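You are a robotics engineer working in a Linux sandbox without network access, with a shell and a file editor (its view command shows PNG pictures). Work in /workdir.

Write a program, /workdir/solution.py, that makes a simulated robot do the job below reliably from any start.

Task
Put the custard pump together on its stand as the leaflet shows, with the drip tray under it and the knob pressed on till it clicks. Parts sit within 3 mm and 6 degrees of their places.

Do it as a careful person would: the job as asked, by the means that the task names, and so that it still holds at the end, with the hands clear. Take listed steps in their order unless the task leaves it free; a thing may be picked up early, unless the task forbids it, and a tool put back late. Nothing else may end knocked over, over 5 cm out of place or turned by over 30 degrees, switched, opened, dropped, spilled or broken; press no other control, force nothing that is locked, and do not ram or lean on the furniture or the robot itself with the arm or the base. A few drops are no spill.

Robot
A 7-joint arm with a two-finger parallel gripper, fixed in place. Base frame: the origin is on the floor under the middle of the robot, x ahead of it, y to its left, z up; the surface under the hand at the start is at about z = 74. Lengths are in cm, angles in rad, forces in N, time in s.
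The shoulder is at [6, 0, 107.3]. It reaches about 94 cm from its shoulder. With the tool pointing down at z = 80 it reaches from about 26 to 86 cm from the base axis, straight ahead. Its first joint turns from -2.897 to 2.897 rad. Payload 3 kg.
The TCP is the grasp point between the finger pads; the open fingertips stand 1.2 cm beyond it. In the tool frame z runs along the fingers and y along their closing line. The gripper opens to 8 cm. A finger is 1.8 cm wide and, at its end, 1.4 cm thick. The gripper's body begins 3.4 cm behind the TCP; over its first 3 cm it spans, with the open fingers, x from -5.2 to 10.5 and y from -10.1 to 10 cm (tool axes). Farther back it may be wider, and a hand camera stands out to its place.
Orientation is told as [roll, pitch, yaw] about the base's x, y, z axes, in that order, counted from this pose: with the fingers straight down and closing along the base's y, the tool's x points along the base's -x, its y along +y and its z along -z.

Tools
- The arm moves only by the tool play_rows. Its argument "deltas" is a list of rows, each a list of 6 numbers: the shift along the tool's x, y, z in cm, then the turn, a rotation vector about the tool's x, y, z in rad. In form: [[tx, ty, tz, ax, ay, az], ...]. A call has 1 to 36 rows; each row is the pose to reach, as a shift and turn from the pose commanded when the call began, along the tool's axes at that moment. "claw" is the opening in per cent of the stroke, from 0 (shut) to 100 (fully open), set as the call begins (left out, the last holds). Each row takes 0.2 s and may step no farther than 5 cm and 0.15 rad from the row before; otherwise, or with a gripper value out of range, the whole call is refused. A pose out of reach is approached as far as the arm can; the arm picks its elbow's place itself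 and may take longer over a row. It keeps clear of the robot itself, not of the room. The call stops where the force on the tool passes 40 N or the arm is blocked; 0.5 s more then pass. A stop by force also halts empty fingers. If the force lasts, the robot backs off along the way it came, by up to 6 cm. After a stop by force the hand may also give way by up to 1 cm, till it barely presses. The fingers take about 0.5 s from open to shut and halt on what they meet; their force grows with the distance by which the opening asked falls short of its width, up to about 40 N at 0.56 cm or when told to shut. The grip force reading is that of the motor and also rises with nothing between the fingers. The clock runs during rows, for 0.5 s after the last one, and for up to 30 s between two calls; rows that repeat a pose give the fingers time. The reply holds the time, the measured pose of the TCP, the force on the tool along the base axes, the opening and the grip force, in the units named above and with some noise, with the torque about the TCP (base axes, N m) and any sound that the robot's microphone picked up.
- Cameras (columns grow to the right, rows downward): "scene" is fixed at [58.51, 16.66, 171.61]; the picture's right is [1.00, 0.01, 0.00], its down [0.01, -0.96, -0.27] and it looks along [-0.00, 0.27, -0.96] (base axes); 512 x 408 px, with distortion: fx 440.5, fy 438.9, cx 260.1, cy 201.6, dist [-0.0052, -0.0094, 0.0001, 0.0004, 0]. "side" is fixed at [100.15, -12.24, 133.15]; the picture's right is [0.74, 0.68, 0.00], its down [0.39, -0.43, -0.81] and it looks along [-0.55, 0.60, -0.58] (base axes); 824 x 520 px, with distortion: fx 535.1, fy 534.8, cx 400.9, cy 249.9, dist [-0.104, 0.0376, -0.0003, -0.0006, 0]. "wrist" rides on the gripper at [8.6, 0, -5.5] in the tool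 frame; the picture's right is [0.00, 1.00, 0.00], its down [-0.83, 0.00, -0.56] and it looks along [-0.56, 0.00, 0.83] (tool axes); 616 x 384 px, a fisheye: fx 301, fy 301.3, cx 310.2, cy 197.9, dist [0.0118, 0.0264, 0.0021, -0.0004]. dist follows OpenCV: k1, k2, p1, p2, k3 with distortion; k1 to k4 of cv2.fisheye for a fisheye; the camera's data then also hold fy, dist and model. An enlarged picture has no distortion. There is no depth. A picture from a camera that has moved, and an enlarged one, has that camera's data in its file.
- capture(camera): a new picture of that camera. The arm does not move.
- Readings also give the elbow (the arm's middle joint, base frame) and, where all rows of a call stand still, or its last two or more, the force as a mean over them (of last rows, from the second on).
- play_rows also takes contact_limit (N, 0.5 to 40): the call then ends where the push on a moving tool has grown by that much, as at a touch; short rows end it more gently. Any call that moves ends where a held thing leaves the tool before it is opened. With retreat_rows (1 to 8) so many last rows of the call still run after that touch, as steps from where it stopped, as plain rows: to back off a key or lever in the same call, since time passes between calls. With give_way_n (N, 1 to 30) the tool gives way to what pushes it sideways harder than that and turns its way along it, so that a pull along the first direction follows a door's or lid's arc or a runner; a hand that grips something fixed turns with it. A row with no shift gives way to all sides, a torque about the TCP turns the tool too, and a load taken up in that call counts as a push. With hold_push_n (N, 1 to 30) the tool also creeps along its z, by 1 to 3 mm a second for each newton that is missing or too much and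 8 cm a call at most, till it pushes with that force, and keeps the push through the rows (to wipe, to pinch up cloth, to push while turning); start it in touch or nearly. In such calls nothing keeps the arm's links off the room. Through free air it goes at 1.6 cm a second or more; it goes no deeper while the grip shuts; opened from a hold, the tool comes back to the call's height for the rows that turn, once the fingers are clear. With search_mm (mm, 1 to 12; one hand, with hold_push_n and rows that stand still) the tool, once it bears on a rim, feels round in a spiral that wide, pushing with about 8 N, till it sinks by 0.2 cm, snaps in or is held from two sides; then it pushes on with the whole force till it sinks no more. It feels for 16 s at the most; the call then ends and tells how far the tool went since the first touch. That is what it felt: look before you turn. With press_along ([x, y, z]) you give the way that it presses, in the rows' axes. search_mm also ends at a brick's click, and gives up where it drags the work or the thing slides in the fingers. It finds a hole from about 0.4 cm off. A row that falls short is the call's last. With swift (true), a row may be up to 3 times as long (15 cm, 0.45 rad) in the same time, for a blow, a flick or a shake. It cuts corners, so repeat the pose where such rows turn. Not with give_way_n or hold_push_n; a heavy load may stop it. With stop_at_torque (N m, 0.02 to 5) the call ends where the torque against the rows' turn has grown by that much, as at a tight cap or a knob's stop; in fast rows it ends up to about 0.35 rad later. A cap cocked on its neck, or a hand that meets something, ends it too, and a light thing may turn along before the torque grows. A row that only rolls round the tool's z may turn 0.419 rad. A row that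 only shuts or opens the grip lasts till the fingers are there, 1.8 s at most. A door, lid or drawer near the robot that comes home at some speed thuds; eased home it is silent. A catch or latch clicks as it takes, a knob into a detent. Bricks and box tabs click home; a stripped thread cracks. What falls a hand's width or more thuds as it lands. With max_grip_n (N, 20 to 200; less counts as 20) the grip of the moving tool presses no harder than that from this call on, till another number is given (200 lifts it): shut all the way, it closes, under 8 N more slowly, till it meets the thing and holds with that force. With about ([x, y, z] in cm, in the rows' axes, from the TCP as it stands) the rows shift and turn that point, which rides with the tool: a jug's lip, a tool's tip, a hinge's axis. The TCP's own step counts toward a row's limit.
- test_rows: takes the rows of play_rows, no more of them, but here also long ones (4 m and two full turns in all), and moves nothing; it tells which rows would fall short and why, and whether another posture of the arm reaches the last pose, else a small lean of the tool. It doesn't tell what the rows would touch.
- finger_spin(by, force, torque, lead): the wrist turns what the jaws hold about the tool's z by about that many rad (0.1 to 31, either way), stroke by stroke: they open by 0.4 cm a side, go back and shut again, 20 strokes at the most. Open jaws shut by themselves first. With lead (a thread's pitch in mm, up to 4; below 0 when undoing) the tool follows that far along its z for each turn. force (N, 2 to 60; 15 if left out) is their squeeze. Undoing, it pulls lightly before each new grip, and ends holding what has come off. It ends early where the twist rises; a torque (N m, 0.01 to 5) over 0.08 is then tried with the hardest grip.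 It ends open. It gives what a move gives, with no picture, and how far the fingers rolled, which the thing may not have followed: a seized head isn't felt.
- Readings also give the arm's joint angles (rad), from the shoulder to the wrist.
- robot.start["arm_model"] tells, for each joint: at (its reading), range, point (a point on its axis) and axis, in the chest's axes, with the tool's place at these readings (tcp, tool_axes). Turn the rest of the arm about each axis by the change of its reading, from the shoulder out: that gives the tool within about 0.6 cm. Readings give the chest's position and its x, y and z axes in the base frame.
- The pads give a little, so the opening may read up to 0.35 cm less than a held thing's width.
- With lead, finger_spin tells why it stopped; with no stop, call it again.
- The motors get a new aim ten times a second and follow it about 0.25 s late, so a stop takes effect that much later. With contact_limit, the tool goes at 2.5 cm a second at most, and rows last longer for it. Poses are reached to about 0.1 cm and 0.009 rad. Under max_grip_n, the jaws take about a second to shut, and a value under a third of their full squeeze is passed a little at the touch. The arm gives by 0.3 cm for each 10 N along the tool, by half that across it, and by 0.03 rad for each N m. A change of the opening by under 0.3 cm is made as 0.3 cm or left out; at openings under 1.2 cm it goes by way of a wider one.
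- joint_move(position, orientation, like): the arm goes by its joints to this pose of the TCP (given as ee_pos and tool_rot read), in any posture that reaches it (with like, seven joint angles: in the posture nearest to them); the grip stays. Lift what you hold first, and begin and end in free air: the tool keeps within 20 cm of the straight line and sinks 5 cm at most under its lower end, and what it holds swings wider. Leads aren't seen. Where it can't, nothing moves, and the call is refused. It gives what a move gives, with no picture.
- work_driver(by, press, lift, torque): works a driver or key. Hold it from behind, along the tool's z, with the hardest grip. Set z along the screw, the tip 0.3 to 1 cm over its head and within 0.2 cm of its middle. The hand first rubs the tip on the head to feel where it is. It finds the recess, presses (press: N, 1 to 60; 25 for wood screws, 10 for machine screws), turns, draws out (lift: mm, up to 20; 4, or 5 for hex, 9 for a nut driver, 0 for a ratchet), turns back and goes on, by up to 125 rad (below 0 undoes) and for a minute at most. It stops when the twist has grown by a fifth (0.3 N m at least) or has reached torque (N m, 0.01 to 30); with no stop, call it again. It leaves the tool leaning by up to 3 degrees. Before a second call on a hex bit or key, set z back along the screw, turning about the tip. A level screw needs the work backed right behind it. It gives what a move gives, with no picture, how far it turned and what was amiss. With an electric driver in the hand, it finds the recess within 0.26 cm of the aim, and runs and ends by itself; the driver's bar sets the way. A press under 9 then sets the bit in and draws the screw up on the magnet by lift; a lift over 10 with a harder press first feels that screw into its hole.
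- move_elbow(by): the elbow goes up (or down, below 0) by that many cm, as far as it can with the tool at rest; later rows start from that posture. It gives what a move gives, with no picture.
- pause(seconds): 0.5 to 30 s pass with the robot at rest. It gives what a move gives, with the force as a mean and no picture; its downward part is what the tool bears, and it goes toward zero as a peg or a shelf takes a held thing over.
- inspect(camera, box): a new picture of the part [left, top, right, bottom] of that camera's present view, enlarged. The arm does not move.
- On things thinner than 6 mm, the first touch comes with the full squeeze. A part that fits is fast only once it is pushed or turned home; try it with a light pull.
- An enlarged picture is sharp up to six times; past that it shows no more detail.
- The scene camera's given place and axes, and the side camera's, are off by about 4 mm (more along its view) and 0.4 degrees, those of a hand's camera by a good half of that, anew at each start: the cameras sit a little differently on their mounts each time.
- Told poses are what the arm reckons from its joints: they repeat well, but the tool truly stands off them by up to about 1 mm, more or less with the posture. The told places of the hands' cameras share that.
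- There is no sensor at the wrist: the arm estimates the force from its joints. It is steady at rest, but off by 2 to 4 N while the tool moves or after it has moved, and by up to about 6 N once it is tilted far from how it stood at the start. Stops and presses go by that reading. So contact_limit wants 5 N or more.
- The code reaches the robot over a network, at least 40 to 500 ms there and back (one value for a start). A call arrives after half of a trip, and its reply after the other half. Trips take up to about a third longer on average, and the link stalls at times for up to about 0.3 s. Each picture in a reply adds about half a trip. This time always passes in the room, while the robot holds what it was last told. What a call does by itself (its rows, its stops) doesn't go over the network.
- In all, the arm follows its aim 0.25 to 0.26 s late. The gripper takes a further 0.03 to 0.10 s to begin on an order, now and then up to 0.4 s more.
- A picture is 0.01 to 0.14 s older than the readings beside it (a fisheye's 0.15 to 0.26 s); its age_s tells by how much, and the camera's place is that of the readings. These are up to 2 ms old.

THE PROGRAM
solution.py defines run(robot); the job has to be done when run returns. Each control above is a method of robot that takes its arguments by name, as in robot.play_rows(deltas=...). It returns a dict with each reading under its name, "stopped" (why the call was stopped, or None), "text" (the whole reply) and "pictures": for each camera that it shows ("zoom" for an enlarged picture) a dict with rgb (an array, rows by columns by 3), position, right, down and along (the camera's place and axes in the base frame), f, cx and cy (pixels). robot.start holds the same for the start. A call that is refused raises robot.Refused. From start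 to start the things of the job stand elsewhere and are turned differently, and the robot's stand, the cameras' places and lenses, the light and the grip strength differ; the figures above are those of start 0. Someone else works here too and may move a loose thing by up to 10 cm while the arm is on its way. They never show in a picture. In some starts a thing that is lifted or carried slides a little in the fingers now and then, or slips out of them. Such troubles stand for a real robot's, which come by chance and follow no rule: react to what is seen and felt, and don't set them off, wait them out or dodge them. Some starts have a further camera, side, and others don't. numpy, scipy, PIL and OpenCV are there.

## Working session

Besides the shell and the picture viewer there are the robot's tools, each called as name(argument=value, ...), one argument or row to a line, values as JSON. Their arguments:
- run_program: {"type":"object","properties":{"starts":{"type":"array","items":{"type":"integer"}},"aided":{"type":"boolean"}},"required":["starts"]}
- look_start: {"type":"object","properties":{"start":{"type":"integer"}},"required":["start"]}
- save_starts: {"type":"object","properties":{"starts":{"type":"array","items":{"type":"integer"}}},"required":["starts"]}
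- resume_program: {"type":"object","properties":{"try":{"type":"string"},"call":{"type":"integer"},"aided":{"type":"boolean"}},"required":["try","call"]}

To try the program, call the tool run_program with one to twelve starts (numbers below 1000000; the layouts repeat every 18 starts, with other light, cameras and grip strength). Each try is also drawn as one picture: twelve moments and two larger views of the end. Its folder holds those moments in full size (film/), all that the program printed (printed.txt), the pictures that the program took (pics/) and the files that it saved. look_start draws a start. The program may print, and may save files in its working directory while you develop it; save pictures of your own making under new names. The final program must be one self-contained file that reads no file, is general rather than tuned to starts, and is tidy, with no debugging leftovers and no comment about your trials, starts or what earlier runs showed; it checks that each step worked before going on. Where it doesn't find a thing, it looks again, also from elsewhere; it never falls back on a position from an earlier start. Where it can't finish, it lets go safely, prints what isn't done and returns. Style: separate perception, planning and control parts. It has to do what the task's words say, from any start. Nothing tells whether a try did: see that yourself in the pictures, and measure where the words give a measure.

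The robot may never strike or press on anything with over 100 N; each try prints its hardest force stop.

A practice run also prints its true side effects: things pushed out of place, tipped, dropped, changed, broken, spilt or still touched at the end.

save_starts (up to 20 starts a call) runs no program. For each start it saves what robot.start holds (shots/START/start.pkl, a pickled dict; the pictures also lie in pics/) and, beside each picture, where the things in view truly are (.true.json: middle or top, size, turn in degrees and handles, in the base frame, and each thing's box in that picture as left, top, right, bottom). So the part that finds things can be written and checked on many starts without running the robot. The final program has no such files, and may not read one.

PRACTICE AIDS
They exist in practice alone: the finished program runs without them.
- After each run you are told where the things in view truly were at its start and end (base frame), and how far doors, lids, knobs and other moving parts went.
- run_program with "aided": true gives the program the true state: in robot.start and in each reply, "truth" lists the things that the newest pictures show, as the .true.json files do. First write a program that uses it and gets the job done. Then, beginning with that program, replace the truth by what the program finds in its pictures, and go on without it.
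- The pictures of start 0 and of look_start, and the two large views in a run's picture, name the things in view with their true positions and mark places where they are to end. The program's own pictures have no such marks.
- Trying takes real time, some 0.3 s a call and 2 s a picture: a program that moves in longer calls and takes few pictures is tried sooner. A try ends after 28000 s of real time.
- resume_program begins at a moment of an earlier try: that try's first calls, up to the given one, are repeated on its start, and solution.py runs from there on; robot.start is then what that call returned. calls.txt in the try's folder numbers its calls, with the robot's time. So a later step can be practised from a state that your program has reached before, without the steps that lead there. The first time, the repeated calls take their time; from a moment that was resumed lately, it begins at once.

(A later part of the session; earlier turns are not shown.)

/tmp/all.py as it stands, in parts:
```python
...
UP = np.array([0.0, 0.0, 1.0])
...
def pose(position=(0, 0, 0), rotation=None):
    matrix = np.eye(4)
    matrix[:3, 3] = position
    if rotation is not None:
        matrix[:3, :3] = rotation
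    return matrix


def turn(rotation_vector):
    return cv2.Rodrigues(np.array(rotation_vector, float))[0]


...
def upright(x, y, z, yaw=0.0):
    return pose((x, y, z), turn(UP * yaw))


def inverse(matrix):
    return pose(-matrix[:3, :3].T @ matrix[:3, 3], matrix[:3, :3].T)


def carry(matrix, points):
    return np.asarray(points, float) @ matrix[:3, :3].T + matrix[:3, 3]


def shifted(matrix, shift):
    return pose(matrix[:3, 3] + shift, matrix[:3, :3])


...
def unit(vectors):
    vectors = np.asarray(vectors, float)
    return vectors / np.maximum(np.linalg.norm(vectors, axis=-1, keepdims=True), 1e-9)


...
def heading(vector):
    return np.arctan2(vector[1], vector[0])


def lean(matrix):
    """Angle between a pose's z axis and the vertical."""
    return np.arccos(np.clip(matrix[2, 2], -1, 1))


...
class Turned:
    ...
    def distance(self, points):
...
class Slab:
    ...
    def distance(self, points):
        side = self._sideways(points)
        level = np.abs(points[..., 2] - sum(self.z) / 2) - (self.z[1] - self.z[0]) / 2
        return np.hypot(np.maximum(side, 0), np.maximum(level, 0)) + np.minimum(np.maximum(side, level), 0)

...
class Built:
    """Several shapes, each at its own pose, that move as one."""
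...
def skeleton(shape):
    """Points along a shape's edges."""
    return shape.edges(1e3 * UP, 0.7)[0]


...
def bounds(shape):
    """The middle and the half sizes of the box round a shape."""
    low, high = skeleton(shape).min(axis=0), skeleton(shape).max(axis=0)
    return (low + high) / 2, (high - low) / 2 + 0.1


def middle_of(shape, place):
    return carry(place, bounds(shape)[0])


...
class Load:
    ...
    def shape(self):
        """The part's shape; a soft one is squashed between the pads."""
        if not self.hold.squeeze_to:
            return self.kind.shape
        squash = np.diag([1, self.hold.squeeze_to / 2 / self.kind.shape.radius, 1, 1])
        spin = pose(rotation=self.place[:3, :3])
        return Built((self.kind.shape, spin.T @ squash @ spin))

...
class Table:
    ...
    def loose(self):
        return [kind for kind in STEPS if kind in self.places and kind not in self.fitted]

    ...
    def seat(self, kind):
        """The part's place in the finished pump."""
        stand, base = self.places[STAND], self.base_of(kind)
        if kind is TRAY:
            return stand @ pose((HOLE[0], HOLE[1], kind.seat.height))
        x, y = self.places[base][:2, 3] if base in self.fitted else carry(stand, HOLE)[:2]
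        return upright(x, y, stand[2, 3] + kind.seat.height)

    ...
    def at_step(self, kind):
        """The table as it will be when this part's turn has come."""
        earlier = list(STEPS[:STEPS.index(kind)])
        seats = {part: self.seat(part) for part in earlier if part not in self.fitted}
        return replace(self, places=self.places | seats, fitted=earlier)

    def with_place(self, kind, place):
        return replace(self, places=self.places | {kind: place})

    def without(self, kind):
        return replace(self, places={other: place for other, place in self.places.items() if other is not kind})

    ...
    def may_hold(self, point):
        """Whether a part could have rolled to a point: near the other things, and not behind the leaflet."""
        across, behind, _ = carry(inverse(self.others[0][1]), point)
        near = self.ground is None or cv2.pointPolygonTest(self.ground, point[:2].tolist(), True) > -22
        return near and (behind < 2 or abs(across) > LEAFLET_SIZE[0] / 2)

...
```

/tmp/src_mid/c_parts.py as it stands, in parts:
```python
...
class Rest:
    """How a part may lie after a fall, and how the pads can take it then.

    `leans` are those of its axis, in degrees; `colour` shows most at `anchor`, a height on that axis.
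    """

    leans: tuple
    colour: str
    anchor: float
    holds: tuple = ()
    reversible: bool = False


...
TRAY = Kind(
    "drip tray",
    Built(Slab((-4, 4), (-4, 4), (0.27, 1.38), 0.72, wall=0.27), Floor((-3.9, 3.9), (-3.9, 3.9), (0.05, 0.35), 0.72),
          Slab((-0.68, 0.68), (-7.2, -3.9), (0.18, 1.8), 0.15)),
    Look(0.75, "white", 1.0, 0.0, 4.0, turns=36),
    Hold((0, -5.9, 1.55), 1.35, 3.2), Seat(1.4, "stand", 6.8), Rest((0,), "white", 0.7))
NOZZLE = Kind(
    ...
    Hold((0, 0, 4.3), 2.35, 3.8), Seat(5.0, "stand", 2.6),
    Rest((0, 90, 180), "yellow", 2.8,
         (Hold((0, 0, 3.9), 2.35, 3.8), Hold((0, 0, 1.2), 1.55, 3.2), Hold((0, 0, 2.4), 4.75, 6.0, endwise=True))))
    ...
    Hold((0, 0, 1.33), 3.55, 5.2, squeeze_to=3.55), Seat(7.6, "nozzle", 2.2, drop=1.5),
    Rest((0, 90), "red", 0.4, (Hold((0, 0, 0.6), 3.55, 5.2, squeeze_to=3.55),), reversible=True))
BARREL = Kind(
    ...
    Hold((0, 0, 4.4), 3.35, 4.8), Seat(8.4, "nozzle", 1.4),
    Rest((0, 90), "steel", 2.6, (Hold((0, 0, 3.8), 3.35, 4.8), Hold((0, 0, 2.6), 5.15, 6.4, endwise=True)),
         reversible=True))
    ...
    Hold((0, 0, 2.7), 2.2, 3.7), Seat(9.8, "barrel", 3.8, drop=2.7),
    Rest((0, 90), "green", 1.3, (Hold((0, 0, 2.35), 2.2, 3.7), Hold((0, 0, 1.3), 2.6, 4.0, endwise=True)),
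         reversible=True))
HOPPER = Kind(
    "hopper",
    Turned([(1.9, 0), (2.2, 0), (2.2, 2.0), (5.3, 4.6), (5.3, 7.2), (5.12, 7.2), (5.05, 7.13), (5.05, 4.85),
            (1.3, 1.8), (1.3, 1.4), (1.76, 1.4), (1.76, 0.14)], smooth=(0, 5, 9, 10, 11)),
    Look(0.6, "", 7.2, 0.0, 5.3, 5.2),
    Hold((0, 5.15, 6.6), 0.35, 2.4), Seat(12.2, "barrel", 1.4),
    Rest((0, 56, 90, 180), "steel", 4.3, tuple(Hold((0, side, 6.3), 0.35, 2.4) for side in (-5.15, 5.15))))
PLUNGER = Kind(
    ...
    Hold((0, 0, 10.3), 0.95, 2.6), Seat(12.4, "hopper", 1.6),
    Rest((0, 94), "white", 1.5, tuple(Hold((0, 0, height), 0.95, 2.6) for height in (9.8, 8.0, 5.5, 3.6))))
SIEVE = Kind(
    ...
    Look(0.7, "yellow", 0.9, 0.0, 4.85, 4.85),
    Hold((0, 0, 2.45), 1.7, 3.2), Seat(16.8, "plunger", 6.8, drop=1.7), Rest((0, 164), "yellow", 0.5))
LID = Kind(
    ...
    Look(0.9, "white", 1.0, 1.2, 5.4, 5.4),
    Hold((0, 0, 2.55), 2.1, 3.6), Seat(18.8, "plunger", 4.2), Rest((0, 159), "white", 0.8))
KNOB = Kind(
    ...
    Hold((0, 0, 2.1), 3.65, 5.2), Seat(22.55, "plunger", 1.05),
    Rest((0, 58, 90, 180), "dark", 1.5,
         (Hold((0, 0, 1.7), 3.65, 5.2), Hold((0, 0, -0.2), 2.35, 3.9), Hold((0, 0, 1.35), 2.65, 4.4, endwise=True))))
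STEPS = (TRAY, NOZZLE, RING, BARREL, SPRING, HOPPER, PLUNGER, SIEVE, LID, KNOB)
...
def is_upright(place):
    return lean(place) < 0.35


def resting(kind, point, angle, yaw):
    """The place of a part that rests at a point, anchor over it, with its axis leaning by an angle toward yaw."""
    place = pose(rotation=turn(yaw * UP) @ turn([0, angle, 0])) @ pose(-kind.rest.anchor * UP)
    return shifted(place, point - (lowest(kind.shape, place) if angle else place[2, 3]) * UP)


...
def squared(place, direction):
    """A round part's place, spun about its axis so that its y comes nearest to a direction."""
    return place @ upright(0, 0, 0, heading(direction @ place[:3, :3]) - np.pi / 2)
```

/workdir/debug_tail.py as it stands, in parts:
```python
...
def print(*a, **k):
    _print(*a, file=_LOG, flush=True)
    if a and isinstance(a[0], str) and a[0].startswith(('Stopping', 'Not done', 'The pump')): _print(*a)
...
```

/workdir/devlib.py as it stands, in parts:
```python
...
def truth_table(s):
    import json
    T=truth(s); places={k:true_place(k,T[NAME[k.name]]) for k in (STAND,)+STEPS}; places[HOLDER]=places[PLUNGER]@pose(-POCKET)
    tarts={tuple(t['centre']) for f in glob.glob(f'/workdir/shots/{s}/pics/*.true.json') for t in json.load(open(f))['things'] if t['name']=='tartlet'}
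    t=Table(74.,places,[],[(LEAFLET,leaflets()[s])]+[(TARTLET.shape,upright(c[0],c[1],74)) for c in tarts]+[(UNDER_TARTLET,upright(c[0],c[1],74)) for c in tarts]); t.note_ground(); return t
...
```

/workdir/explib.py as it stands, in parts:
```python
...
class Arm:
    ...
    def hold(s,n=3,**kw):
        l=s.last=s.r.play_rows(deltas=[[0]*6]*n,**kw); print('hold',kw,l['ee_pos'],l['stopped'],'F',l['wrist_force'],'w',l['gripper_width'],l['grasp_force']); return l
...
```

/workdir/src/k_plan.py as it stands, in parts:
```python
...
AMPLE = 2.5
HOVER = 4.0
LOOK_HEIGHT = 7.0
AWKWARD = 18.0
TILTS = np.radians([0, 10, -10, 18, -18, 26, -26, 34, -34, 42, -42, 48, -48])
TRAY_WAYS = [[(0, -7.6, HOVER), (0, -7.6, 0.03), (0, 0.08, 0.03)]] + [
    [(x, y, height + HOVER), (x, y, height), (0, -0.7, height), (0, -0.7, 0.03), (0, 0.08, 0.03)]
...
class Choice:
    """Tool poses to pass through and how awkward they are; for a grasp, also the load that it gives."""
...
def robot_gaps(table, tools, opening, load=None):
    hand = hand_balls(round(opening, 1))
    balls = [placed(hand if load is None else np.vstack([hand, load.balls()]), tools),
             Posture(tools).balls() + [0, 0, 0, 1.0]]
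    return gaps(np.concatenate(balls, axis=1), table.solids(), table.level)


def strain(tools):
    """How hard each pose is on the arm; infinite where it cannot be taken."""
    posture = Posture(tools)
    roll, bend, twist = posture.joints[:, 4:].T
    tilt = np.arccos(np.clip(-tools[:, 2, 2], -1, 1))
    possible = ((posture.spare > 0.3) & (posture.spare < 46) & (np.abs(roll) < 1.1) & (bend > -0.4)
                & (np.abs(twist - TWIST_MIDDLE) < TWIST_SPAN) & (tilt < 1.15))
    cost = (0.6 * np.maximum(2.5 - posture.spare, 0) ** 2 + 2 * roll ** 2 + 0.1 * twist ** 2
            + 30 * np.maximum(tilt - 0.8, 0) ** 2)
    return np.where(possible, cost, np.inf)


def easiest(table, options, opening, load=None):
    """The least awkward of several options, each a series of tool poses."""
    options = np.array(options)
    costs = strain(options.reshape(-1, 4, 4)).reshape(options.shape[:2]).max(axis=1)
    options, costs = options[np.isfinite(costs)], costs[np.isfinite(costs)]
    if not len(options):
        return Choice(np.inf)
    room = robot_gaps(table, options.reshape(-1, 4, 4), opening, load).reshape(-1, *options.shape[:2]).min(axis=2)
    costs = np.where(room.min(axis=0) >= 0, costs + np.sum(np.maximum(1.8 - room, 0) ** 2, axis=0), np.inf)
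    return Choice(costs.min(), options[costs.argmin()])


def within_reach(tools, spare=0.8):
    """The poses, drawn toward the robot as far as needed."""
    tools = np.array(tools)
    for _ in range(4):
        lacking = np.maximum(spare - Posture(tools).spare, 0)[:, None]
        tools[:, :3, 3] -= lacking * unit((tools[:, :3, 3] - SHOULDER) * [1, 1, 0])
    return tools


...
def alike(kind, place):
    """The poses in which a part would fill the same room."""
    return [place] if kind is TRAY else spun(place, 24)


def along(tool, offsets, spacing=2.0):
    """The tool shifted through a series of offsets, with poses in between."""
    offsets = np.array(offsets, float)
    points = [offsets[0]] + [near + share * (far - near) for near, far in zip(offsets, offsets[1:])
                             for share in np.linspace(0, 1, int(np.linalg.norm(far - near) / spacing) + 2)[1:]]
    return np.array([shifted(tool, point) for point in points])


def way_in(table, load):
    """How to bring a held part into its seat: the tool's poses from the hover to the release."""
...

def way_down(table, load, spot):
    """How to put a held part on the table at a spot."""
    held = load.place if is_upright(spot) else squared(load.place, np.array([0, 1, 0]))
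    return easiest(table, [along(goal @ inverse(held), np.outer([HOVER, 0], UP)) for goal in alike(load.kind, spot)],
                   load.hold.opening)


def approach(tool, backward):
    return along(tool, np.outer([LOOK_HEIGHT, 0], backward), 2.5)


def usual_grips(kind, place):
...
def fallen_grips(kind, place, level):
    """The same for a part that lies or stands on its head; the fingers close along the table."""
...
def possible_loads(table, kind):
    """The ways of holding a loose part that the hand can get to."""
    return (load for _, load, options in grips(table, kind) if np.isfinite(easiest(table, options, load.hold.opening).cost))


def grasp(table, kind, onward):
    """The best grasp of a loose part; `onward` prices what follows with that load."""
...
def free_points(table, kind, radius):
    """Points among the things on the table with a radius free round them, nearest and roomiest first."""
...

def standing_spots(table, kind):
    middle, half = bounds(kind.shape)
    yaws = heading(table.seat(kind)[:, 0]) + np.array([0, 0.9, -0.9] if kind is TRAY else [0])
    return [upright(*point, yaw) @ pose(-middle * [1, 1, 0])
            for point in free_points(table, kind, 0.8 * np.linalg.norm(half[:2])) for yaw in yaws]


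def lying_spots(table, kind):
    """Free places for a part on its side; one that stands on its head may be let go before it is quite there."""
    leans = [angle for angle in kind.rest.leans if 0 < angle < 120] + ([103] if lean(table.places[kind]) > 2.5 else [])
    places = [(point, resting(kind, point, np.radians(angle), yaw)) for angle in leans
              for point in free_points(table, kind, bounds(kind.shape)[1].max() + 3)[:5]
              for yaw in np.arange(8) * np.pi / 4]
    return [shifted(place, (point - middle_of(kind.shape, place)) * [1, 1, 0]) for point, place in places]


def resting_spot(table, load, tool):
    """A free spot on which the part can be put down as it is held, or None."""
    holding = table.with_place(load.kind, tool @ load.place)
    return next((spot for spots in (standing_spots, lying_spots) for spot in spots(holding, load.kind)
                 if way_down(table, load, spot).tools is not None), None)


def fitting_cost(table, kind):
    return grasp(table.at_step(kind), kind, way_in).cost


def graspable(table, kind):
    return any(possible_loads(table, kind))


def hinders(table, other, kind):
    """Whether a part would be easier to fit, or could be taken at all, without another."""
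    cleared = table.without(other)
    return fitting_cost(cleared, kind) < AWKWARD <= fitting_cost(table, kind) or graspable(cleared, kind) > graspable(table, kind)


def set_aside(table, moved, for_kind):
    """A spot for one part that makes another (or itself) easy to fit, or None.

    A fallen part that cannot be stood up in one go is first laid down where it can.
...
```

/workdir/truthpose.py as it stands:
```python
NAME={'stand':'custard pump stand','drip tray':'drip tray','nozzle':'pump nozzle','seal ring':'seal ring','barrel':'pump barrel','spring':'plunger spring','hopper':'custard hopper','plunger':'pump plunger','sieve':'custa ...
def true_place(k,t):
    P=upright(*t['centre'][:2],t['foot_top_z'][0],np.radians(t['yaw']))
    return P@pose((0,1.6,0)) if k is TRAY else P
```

```bash
cd /workdir && python3 - <<'EOF'
def sub(path, old, new, count=1):
    s=open(path).read()
    assert old in s, (path, old)
    open(path,'w').write(s.replace(old,new,count))
P='src/c_parts.py'
sub(P,'''    `leans` are those of its axis, in degrees; `colour` shows most at `anchor`, a height on that axis.
''','''    `leans` are those of its axis, and let go at a lean of `rights` it stands up by itself (in degrees).
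    `colour` shows most at `anchor`, a height on that axis.
''')
sub(P,'''    leans: tuple
    colour: str
    anchor''','''    leans: tuple
    rights: float
    colour: str
    anchor''')
sub(P,'Rest((0,), "white", 0.7)','Rest((0,), 0, "white", 0.7)')
sub(P,'Rest((0, 90, 180), "yellow"','Rest((0, 90, 180), 0, "yellow"')
sub(P,'Rest((0, 90), "red"','Rest((0, 90), 45, "red"')
sub(P,'Rest((0, 90), "steel"','Rest((0, 90), 20, "steel"')
sub(P,'Rest((0, 90), "green"','Rest((0, 90), 24, "green"')
sub(P,'Rest((0, 56, 90, 180), "steel"','Rest((0, 56, 90, 180), 14, "steel"')
sub(P,'Rest((0, 94), "white"','Rest((0, 94), 0, "white"')
sub(P,'Rest((0, 164), "yellow"','Rest((0, 164), 40, "yellow"')
sub(P,'Rest((0, 159), "white"','Rest((0, 159), 40, "white"')
sub(P,'Rest((0, 58, 90, 180), "dark"','Rest((0, 58, 90, 180), 20, "dark"')

K='src/k_plan.py'
sub(K,'(tilt < 1.15))','(tilt < STEEPEST))')
sub(K,'AWKWARD = 18.0\n','AWKWARD = 18.0\nSTEEPEST = 1.3\n')
s=open(K).read()
a=s.index('def easiest('); b=s.index('def within_reach(')
s=s[:a]+'''def easiest(table, options, opening, load=None):
    """The least awkward of several options, each a series of tool poses; the last poses are checked first."""
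    options = np.array(options)
    costs = strain(options.reshape(-1, 4, 4)).reshape(options.shape[:2]).max(axis=1)
    room = np.full((len(table.solids()) + 1, len(options)), AMPLE)
    for step in reversed(range(options.shape[1])):
        possible = np.isfinite(costs)
        if not possible.any():
            return Choice(np.inf)
        room[:, possible] = np.minimum(room[:, possible], robot_gaps(table, options[possible, step], opening, load))
        costs[room.min(axis=0) < 0] = np.inf
    costs += np.sum(np.maximum(1.8 - room, 0) ** 2, axis=0)
    return Choice(costs.min(), options[costs.argmin()] if np.isfinite(costs.min()) else None)


'''+s[b:]
a=s.index('def way_down('); b=s.index('def approach(')
s=s[:a]+'''def way_down(table, load, spot):
    """How to put a held part on the table at a spot."""
    if abs(np.pi - lean(load.place) - lean(spot)) > STEEPEST:
        return Choice(np.inf)
    tools = [goal @ inverse(squared(load.place, np.array([0, 1, 0])) if lean(spot) > 0.1 else load.place)
             for goal in alike(load.kind, spot)]
    options = [along(tool, np.outer([HOVER, 0], UP)) for tool in tools if tool[2, 2] < 0 and abs(tool[2, 1]) < 0.6]
    return easiest(table, options, load.hold.opening) if options else Choice(np.inf)


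'''+s[b:]
a=s.index('def standing_spots(')
s=s[:a]+'''def standing_spots(table, kind):
    middle, half = bounds(kind.shape)
    yaws = heading(table.seat(kind)[:, 0]) + np.array([0, 0.9, -0.9] if kind is TRAY else [0])
    return [upright(*point, yaw) @ pose(-middle * [1, 1, 0])
            for point in free_points(table, kind, 0.8 * np.linalg.norm(half[:2])) for yaw in yaws]


def leaning_spots(table, kind, leans):
    """Free places for a part with its axis at one of these leans, in degrees."""
    places = [(point, resting(kind, point, np.radians(angle), yaw))
              for point in free_points(table, kind, 0.6 * bounds(kind.shape)[1].max() + 0.5)
              for angle in leans for yaw in np.arange(12) * np.pi / 6]
    spots = [shifted(place, (point - middle_of(kind.shape, place)) * [1, 1, 0]) for point, place in places]
    solids = Built(*table.solids([kind]))
    return [spot for spot in spots if solids.distance(carry(spot, skeleton(kind.shape))).min() > 1.2]


def lying_spots(table, kind):
    return leaning_spots(table, kind, [angle for angle in kind.rest.leans if 0 < angle < 120][:1])


def first_spot(table, kind, loads, spots, limit=AWKWARD):
    """The first of the spots on which the part can be put down with one of the loads, or None."""
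    rest = table.without(kind)
    return next((spot for spot in spots if any(way_down(rest, load, spot).cost < limit for load in loads)), None)


def resting_spot(table, load, tool):
    """A free spot on which the part can be put down as it is held, or None."""
    table = table.with_place(load.kind, tool @ load.place)
    spots = standing_spots(table, load.kind) + lying_spots(table, load.kind)
    return first_spot(table, load.kind, [load], spots, np.inf)


def fitting_cost(table, kind):
    return grasp(table.at_step(kind), kind, way_in).cost


def graspable(table, kind):
    return any(possible_loads(table, kind))


def hinders(table, other, kind):
    """Whether a part would be easier to fit, or could be taken at all, without another."""
    cleared = table.without(other)
    return fitting_cost(cleared, kind) < AWKWARD <= fitting_cost(table, kind) or graspable(cleared, kind) > graspable(table, kind)


def set_aside(table, moved, for_kind):
    """A spot on which one part stands so that it and another (or the same) are easy to take, or None."""
    loads = list(possible_loads(table, moved))
    trials = (table.with_place(moved, spot) for spot in standing_spots(table, moved) if first_spot(table, moved, loads, [spot]) is not None)
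    return next((after.places[moved] for after in trials
                 if fitting_cost(after, moved) < AWKWARD and (moved is for_kind or graspable(after, for_kind))), None)


def lay_better(table, kind):
    """A spot for a fallen part that cannot be stood up in one go, or None.

    It is let go where it rights itself, or toppled if it is on its head, or laid down so that it can be fitted from there.
    """
    loads = list(possible_loads(table, kind))
    if not loads:
        return None
    if lean(table.places[kind]) > 2.2:
        return first_spot(table, kind, loads, leaning_spots(table, kind, (95, 115)))
    spot = first_spot(table, kind, loads, leaning_spots(table, kind, [kind.rest.rights])) if kind.rest.rights else None
    if spot is not None or fitting_cost(table, kind) < AWKWARD + 6 or not (spots := lying_spots(table, kind)):
        return spot
    then = table.at_step(kind).without(kind)
    endings = sorted(((price + way_in(then, load).cost, load) for price, load, _ in fallen_grips(kind, spots[0], table.level)),
                     key=lambda ending: ending[0])[:10]

    def fits_from(spot):
        takes = ((price, load, spot @ inverse(load.place)) for price, load in endings if price < AWKWARD)
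        return any(price + easiest(then.with_place(kind, spot), [approach(tool, -tool[:3, 2])], load.hold.opening).cost
                   < AWKWARD + 3 for price, load, tool in takes)

    return first_spot(table, kind, loads, filter(fits_from, spots))


def preparation(table, kind):
    """The part and spot of a move that should come before this part is fitted, or None."""
    for later in table.loose():
        then = table.at_step(later)
        for other in then.loose()[1:]:
            then = then.without(other)
        if later is not kind and not graspable(then, later) and (spot := set_aside(table, later, later)) is not None:
            return later, spot
    if not is_upright(table.places[kind]):
        if (spot := set_aside(table, kind, kind)) is not None or (spot := lay_better(table, kind)) is not None:
            return kind, spot
    if fitting_cost(table, kind) < AWKWARD + 6 * (not is_upright(table.places[kind])):
        return None
    sites = [table.places[kind][:3, 3], table.seat(kind)[:3, 3]]
    for moved in sorted(table.loose(), key=lambda other: np.linalg.norm(sites - table.places[other][:3, 3], axis=1).min()):
        if (moved is kind or hinders(table, moved, kind)) and (spot := set_aside(table, moved, kind)) is not None:
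            return moved, spot
    return None
'''
open(K,'w').write(s)
EOF
cat > bench_plan.py <<'EOF'
exec(open('/workdir/devlib.py').read())
kind=[k for k in STEPS if k.name.split()[-1]==sys.argv[1]][0]; seeds=eval(sys.argv[2]); V=len(sys.argv)>3
def fallen_table(seed):
    rng=np.random.default_rng(seed); t=truth_table(seed%18).at_step(kind); origin=t.places[kind][:3,3]*[1,1,0]+74*UP
    solids=Built(*t.solids([kind])); leans=[a for a in kind.rest.leans if a and not (a==180 and kind is HOPPER)]
    toward=unit((t.seat(kind)[:3,3]-origin)*[1,1,0])
    def free(p): return solids.distance(carry(p,skeleton(kind.shape))).min()>0.02 and cv2.pointPolygonTest(t.ground,p[:2,3].tolist(),True)>-3 and t.may_hold(p[:3,3])
    while True:
        a=leans[0] if rng.random()<.55 else rng.choice(leans); yaw=rng.uniform(0,6.28)
        p=resting(kind,origin+toward*rng.uniform(0,6)+np.r_[rng.normal(0,3.5,2),0],np.radians(a),yaw)
        if free(p): break
    if a==90 and rng.random()<.5:
        d=turn(yaw*UP)[:,1]*rng.choice([-1,1])*.1
        for _ in range(rng.integers(20,120)):
            if not free(shifted(p,d)): break
            p=shifted(p,d)
    t.places[kind]=p; return t
ok=0
for seed in seeds:
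    t=fallen_table(seed); t0=time.time(); story=['%d@%s'%(round(np.degrees(lean(t.places[kind]))),t.places[kind][:2,3].round())]
    for _ in range(5):
        p=preparation(t,kind)
        if p is None: break
        a=round(np.degrees(lean(p[1]))); story.append(('' if p[0] is kind else p[0].name.split()[-1]+':')+'%d'%a); spot=p[1]
        if 0<a<=p[0].rest.rights: spot=upright(*middle_of(p[0].shape,spot)[:2],74)
        elif a>=95: spot=resting(p[0],np.r_[carry(spot,p[0].rest.anchor*UP)[:2],74],np.pi/2,heading(spot[:,2]))
        t.places[p[0]]=spot
    c=fitting_cost(t,kind); ok+=np.isfinite(c)
    print(kind.name,seed,' > '.join(story),'fit %.0f'%c,'' if np.isfinite(c) else 'FAIL graspable=%s'%graspable(t,kind),'%.0fs'%(time.time()-t0),flush=True)
print(kind.name,'ok',ok,'of',len(seeds))
EOF
export OMP_NUM_THREADS=1 OPENBLAS_NUM_THREADS=1; (timeout 560 python3 bench_plan.py nozzle "range(18)" > /tmp/b1.txt 2>&1 &  timeout 560 python3 bench_plan.py plunger "range(18)" > /tmp/b2.txt 2>&1; wait); cat /tmp/b1.txt /tmp/b2.txt
```

```text
nozzle 0 180@[59. 49.] > 115 > 90 fit 14  14s
nozzle 1 90@[40. 46.] > 90 > 0 fit 3  5s
nozzle 2 180@[70. 30.] > 95 > 0 fit 3  7s
nozzle 3 90@[53. 19.] > 0 fit 3  2s
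nozzle 4 180@[42. 62.] > 115 > 0 fit 3  7s
nozzle 5 90@[76. 23.] > 90 > 0 fit 3  6s
nozzle 6 90@[40. 39.] > 0 fit 3  3s
nozzle 7 180@[75. 26.] > knob:0 > 115 > 90 > 0 fit 3  13s
nozzle 8 90@[44. 30.] > 0 fit 3  2s
nozzle 9 90@[68. 18.] > 90 > 0 fit 3  5s
nozzle 10 90@[73. 37.] > plunger:0 > 0 fit 3  5s
nozzle 11 90@[72. 22.] > 90 > 0 fit 3  4s
nozzle 12 180@[36. 36.] > 115 fit 11  13s
nozzle 13 180@[89. 29.] > plunger:0 > 115 fit 18  12s
nozzle 14 180@[60. 41.] > 95 > 90 > 0 fit 3  11s
nozzle 15 180@[ 81. -33.] > 95 > 0 fit 3  6s
nozzle 16 180@[70. 25.] > 95 > 0 fit 3  8s
nozzle 17 90@[79. 15.] > 0 fit 3  2s
nozzle ok 18 of 18
plunger 0 94@[77. 37.] > 94 > 0 fit 1  3s
plunger 1 94@[75. 38.] fit inf FAIL graspable=False 4s
plunger 2 94@[58. 32.] > 94 > 0 fit 1  4s
plunger 3 94@[71. 42.] fit inf FAIL graspable=False 5s
plunger 4 94@[48. 50.] > 94 > 0 fit 1  4s
plunger 5 94@[85. 34.] fit inf FAIL graspable=False 4s
plunger 6 94@[77. 25.] > 94 > 0 fit 1  3s
plunger 7 94@[69. 42.] > 94 > 0 fit 1  4s
plunger 8 94@[73. 24.] > 94 > 0 fit 1  3s
plunger 9 94@[66. 35.] fit inf FAIL graspable=False 6s
plunger 10 94@[76. 29.] > 94 > 0 fit 1  3s
plunger 11 94@[72. 19.] > 94 > 0 fit 1  4s
plunger 12 94@[70. 38.] fit inf FAIL graspable=False 4s
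plunger 13 94@[78. 16.] > 0 fit 1  1s
plunger 14 94@[78. 38.] fit inf FAIL graspable=False 3s
plunger 15 94@[ 66. -37.] fit inf FAIL graspable=False 4s
plunger 16 94@[75. 46.] fit inf FAIL graspable=False 5s
plunger 17 94@[76. 33.] fit inf FAIL graspable=False 4s
plunger ok 9 of 18
```

```bash
cd /workdir && ls && wc -l src/* && cat build.sh && cat bench_plan.py
```

```text
L
S
bench_plan.py
build.sh
debug_tail.py
devlib.py
exp_drop.py
explib.py
leaflets.pkl
measure.py
mkexp.sh
mont.py
mount0.npy
pics
runs
shots
solution.py
src
start0
test_cal.py
test_fallen.py
test_find.py
test_plan.py
truthlib.py
truthpose.py
    98 src/a_head.py
   225 src/b_shapes.py
   187 src/c_parts.py
   100 src/c_robot.py
   142 src/d_view.py
   112 src/e_fit.py
   136 src/f_find.py
   123 src/g_table.py
   213 src/h_eyes.py
   225 src/i_scout.py
   439 src/k_plan.py
   115 src/m_arm.py
   235 src/p_job.py
  2350 total
#!/bin/bash
cd /workdir
cat src/*.py > solution.py
if [ "$1" != final ]; then cat truthpose.py debug_tail.py >> solution.py; fi
python3 -c "import ast;ast.parse(open('solution.py').read())" && wc -l solution.py
exec(open('/workdir/devlib.py').read())
kind=[k for k in STEPS if k.name.split()[-1]==sys.argv[1]][0]; seeds=eval(sys.argv[2]); V=len(sys.argv)>3
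def fallen_table(seed):
    rng=np.random.default_rng(seed); t=truth_table(seed%18).at_step(kind); origin=t.places[kind][:3,3]*[1,1,0]+74*UP
    solids=Built(*t.solids([kind])); leans=[a for a in kind.rest.leans if a and not (a==180 and kind is HOPPER)]
    toward=unit((t.seat(kind)[:3,3]-origin)*[1,1,0])
    def free(p): return solids.distance(carry(p,skeleton(kind.shape))).min()>0.02 and cv2.pointPolygonTest(t.ground,p[:2,3].tolist(),True)>-3 and t.may_hold(p[:3,3])
    while True:
        a=leans[0] if rng.random()<.55 else rng.choice(leans); yaw=rng.uniform(0,6.28)
        p=resting(kind,origin+toward*rng.uniform(0,6)+np.r_[rng.normal(0,3.5,2),0],np.radians(a),yaw)
        if free(p): break
    if a==90 and rng.random()<.5:
        d=turn(yaw*UP)[:,1]*rng.choice([-1,1])*.1
        for _ in range(rng.integers(20,120)):
            if not free(shifted(p,d)): break
            p=shifted(p,d)
    t.places[kind]=p; return t
ok=0
for seed in seeds:
    t=fallen_table(seed); t0=time.time(); story=['%d@%s'%(round(np.degrees(lean(t.places[kind]))),t.places[kind][:2,3].round())]
    for _ in range(5):
        p=preparation(t,kind)
        if p is None: break
        a=round(np.degrees(lean(p[1]))); story.append(('' if p[0] is kind else p[0].name.split()[-1]+':')+'%d'%a); spot=p[1]
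        if 0<a<=p[0].rest.rights: spot=upright(*middle_of(p[0].shape,spot)[:2],74)
        elif a>=95: spot=resting(p[0],np.r_[carry(spot,p[0].rest.anchor*UP)[:2],74],np.pi/2,heading(spot[:,2]))
        t.places[p[0]]=spot
    c=fitting_cost(t,kind); ok+=np.isfinite(c)
    print(kind.name,seed,' > '.join(story),'fit %.0f'%c,'' if np.isfinite(c) else 'FAIL graspable=%s'%graspable(t,kind),'%.0fs'%(time.time()-t0),flush=True)
print(kind.name,'ok',ok,'of',len(seeds))
```

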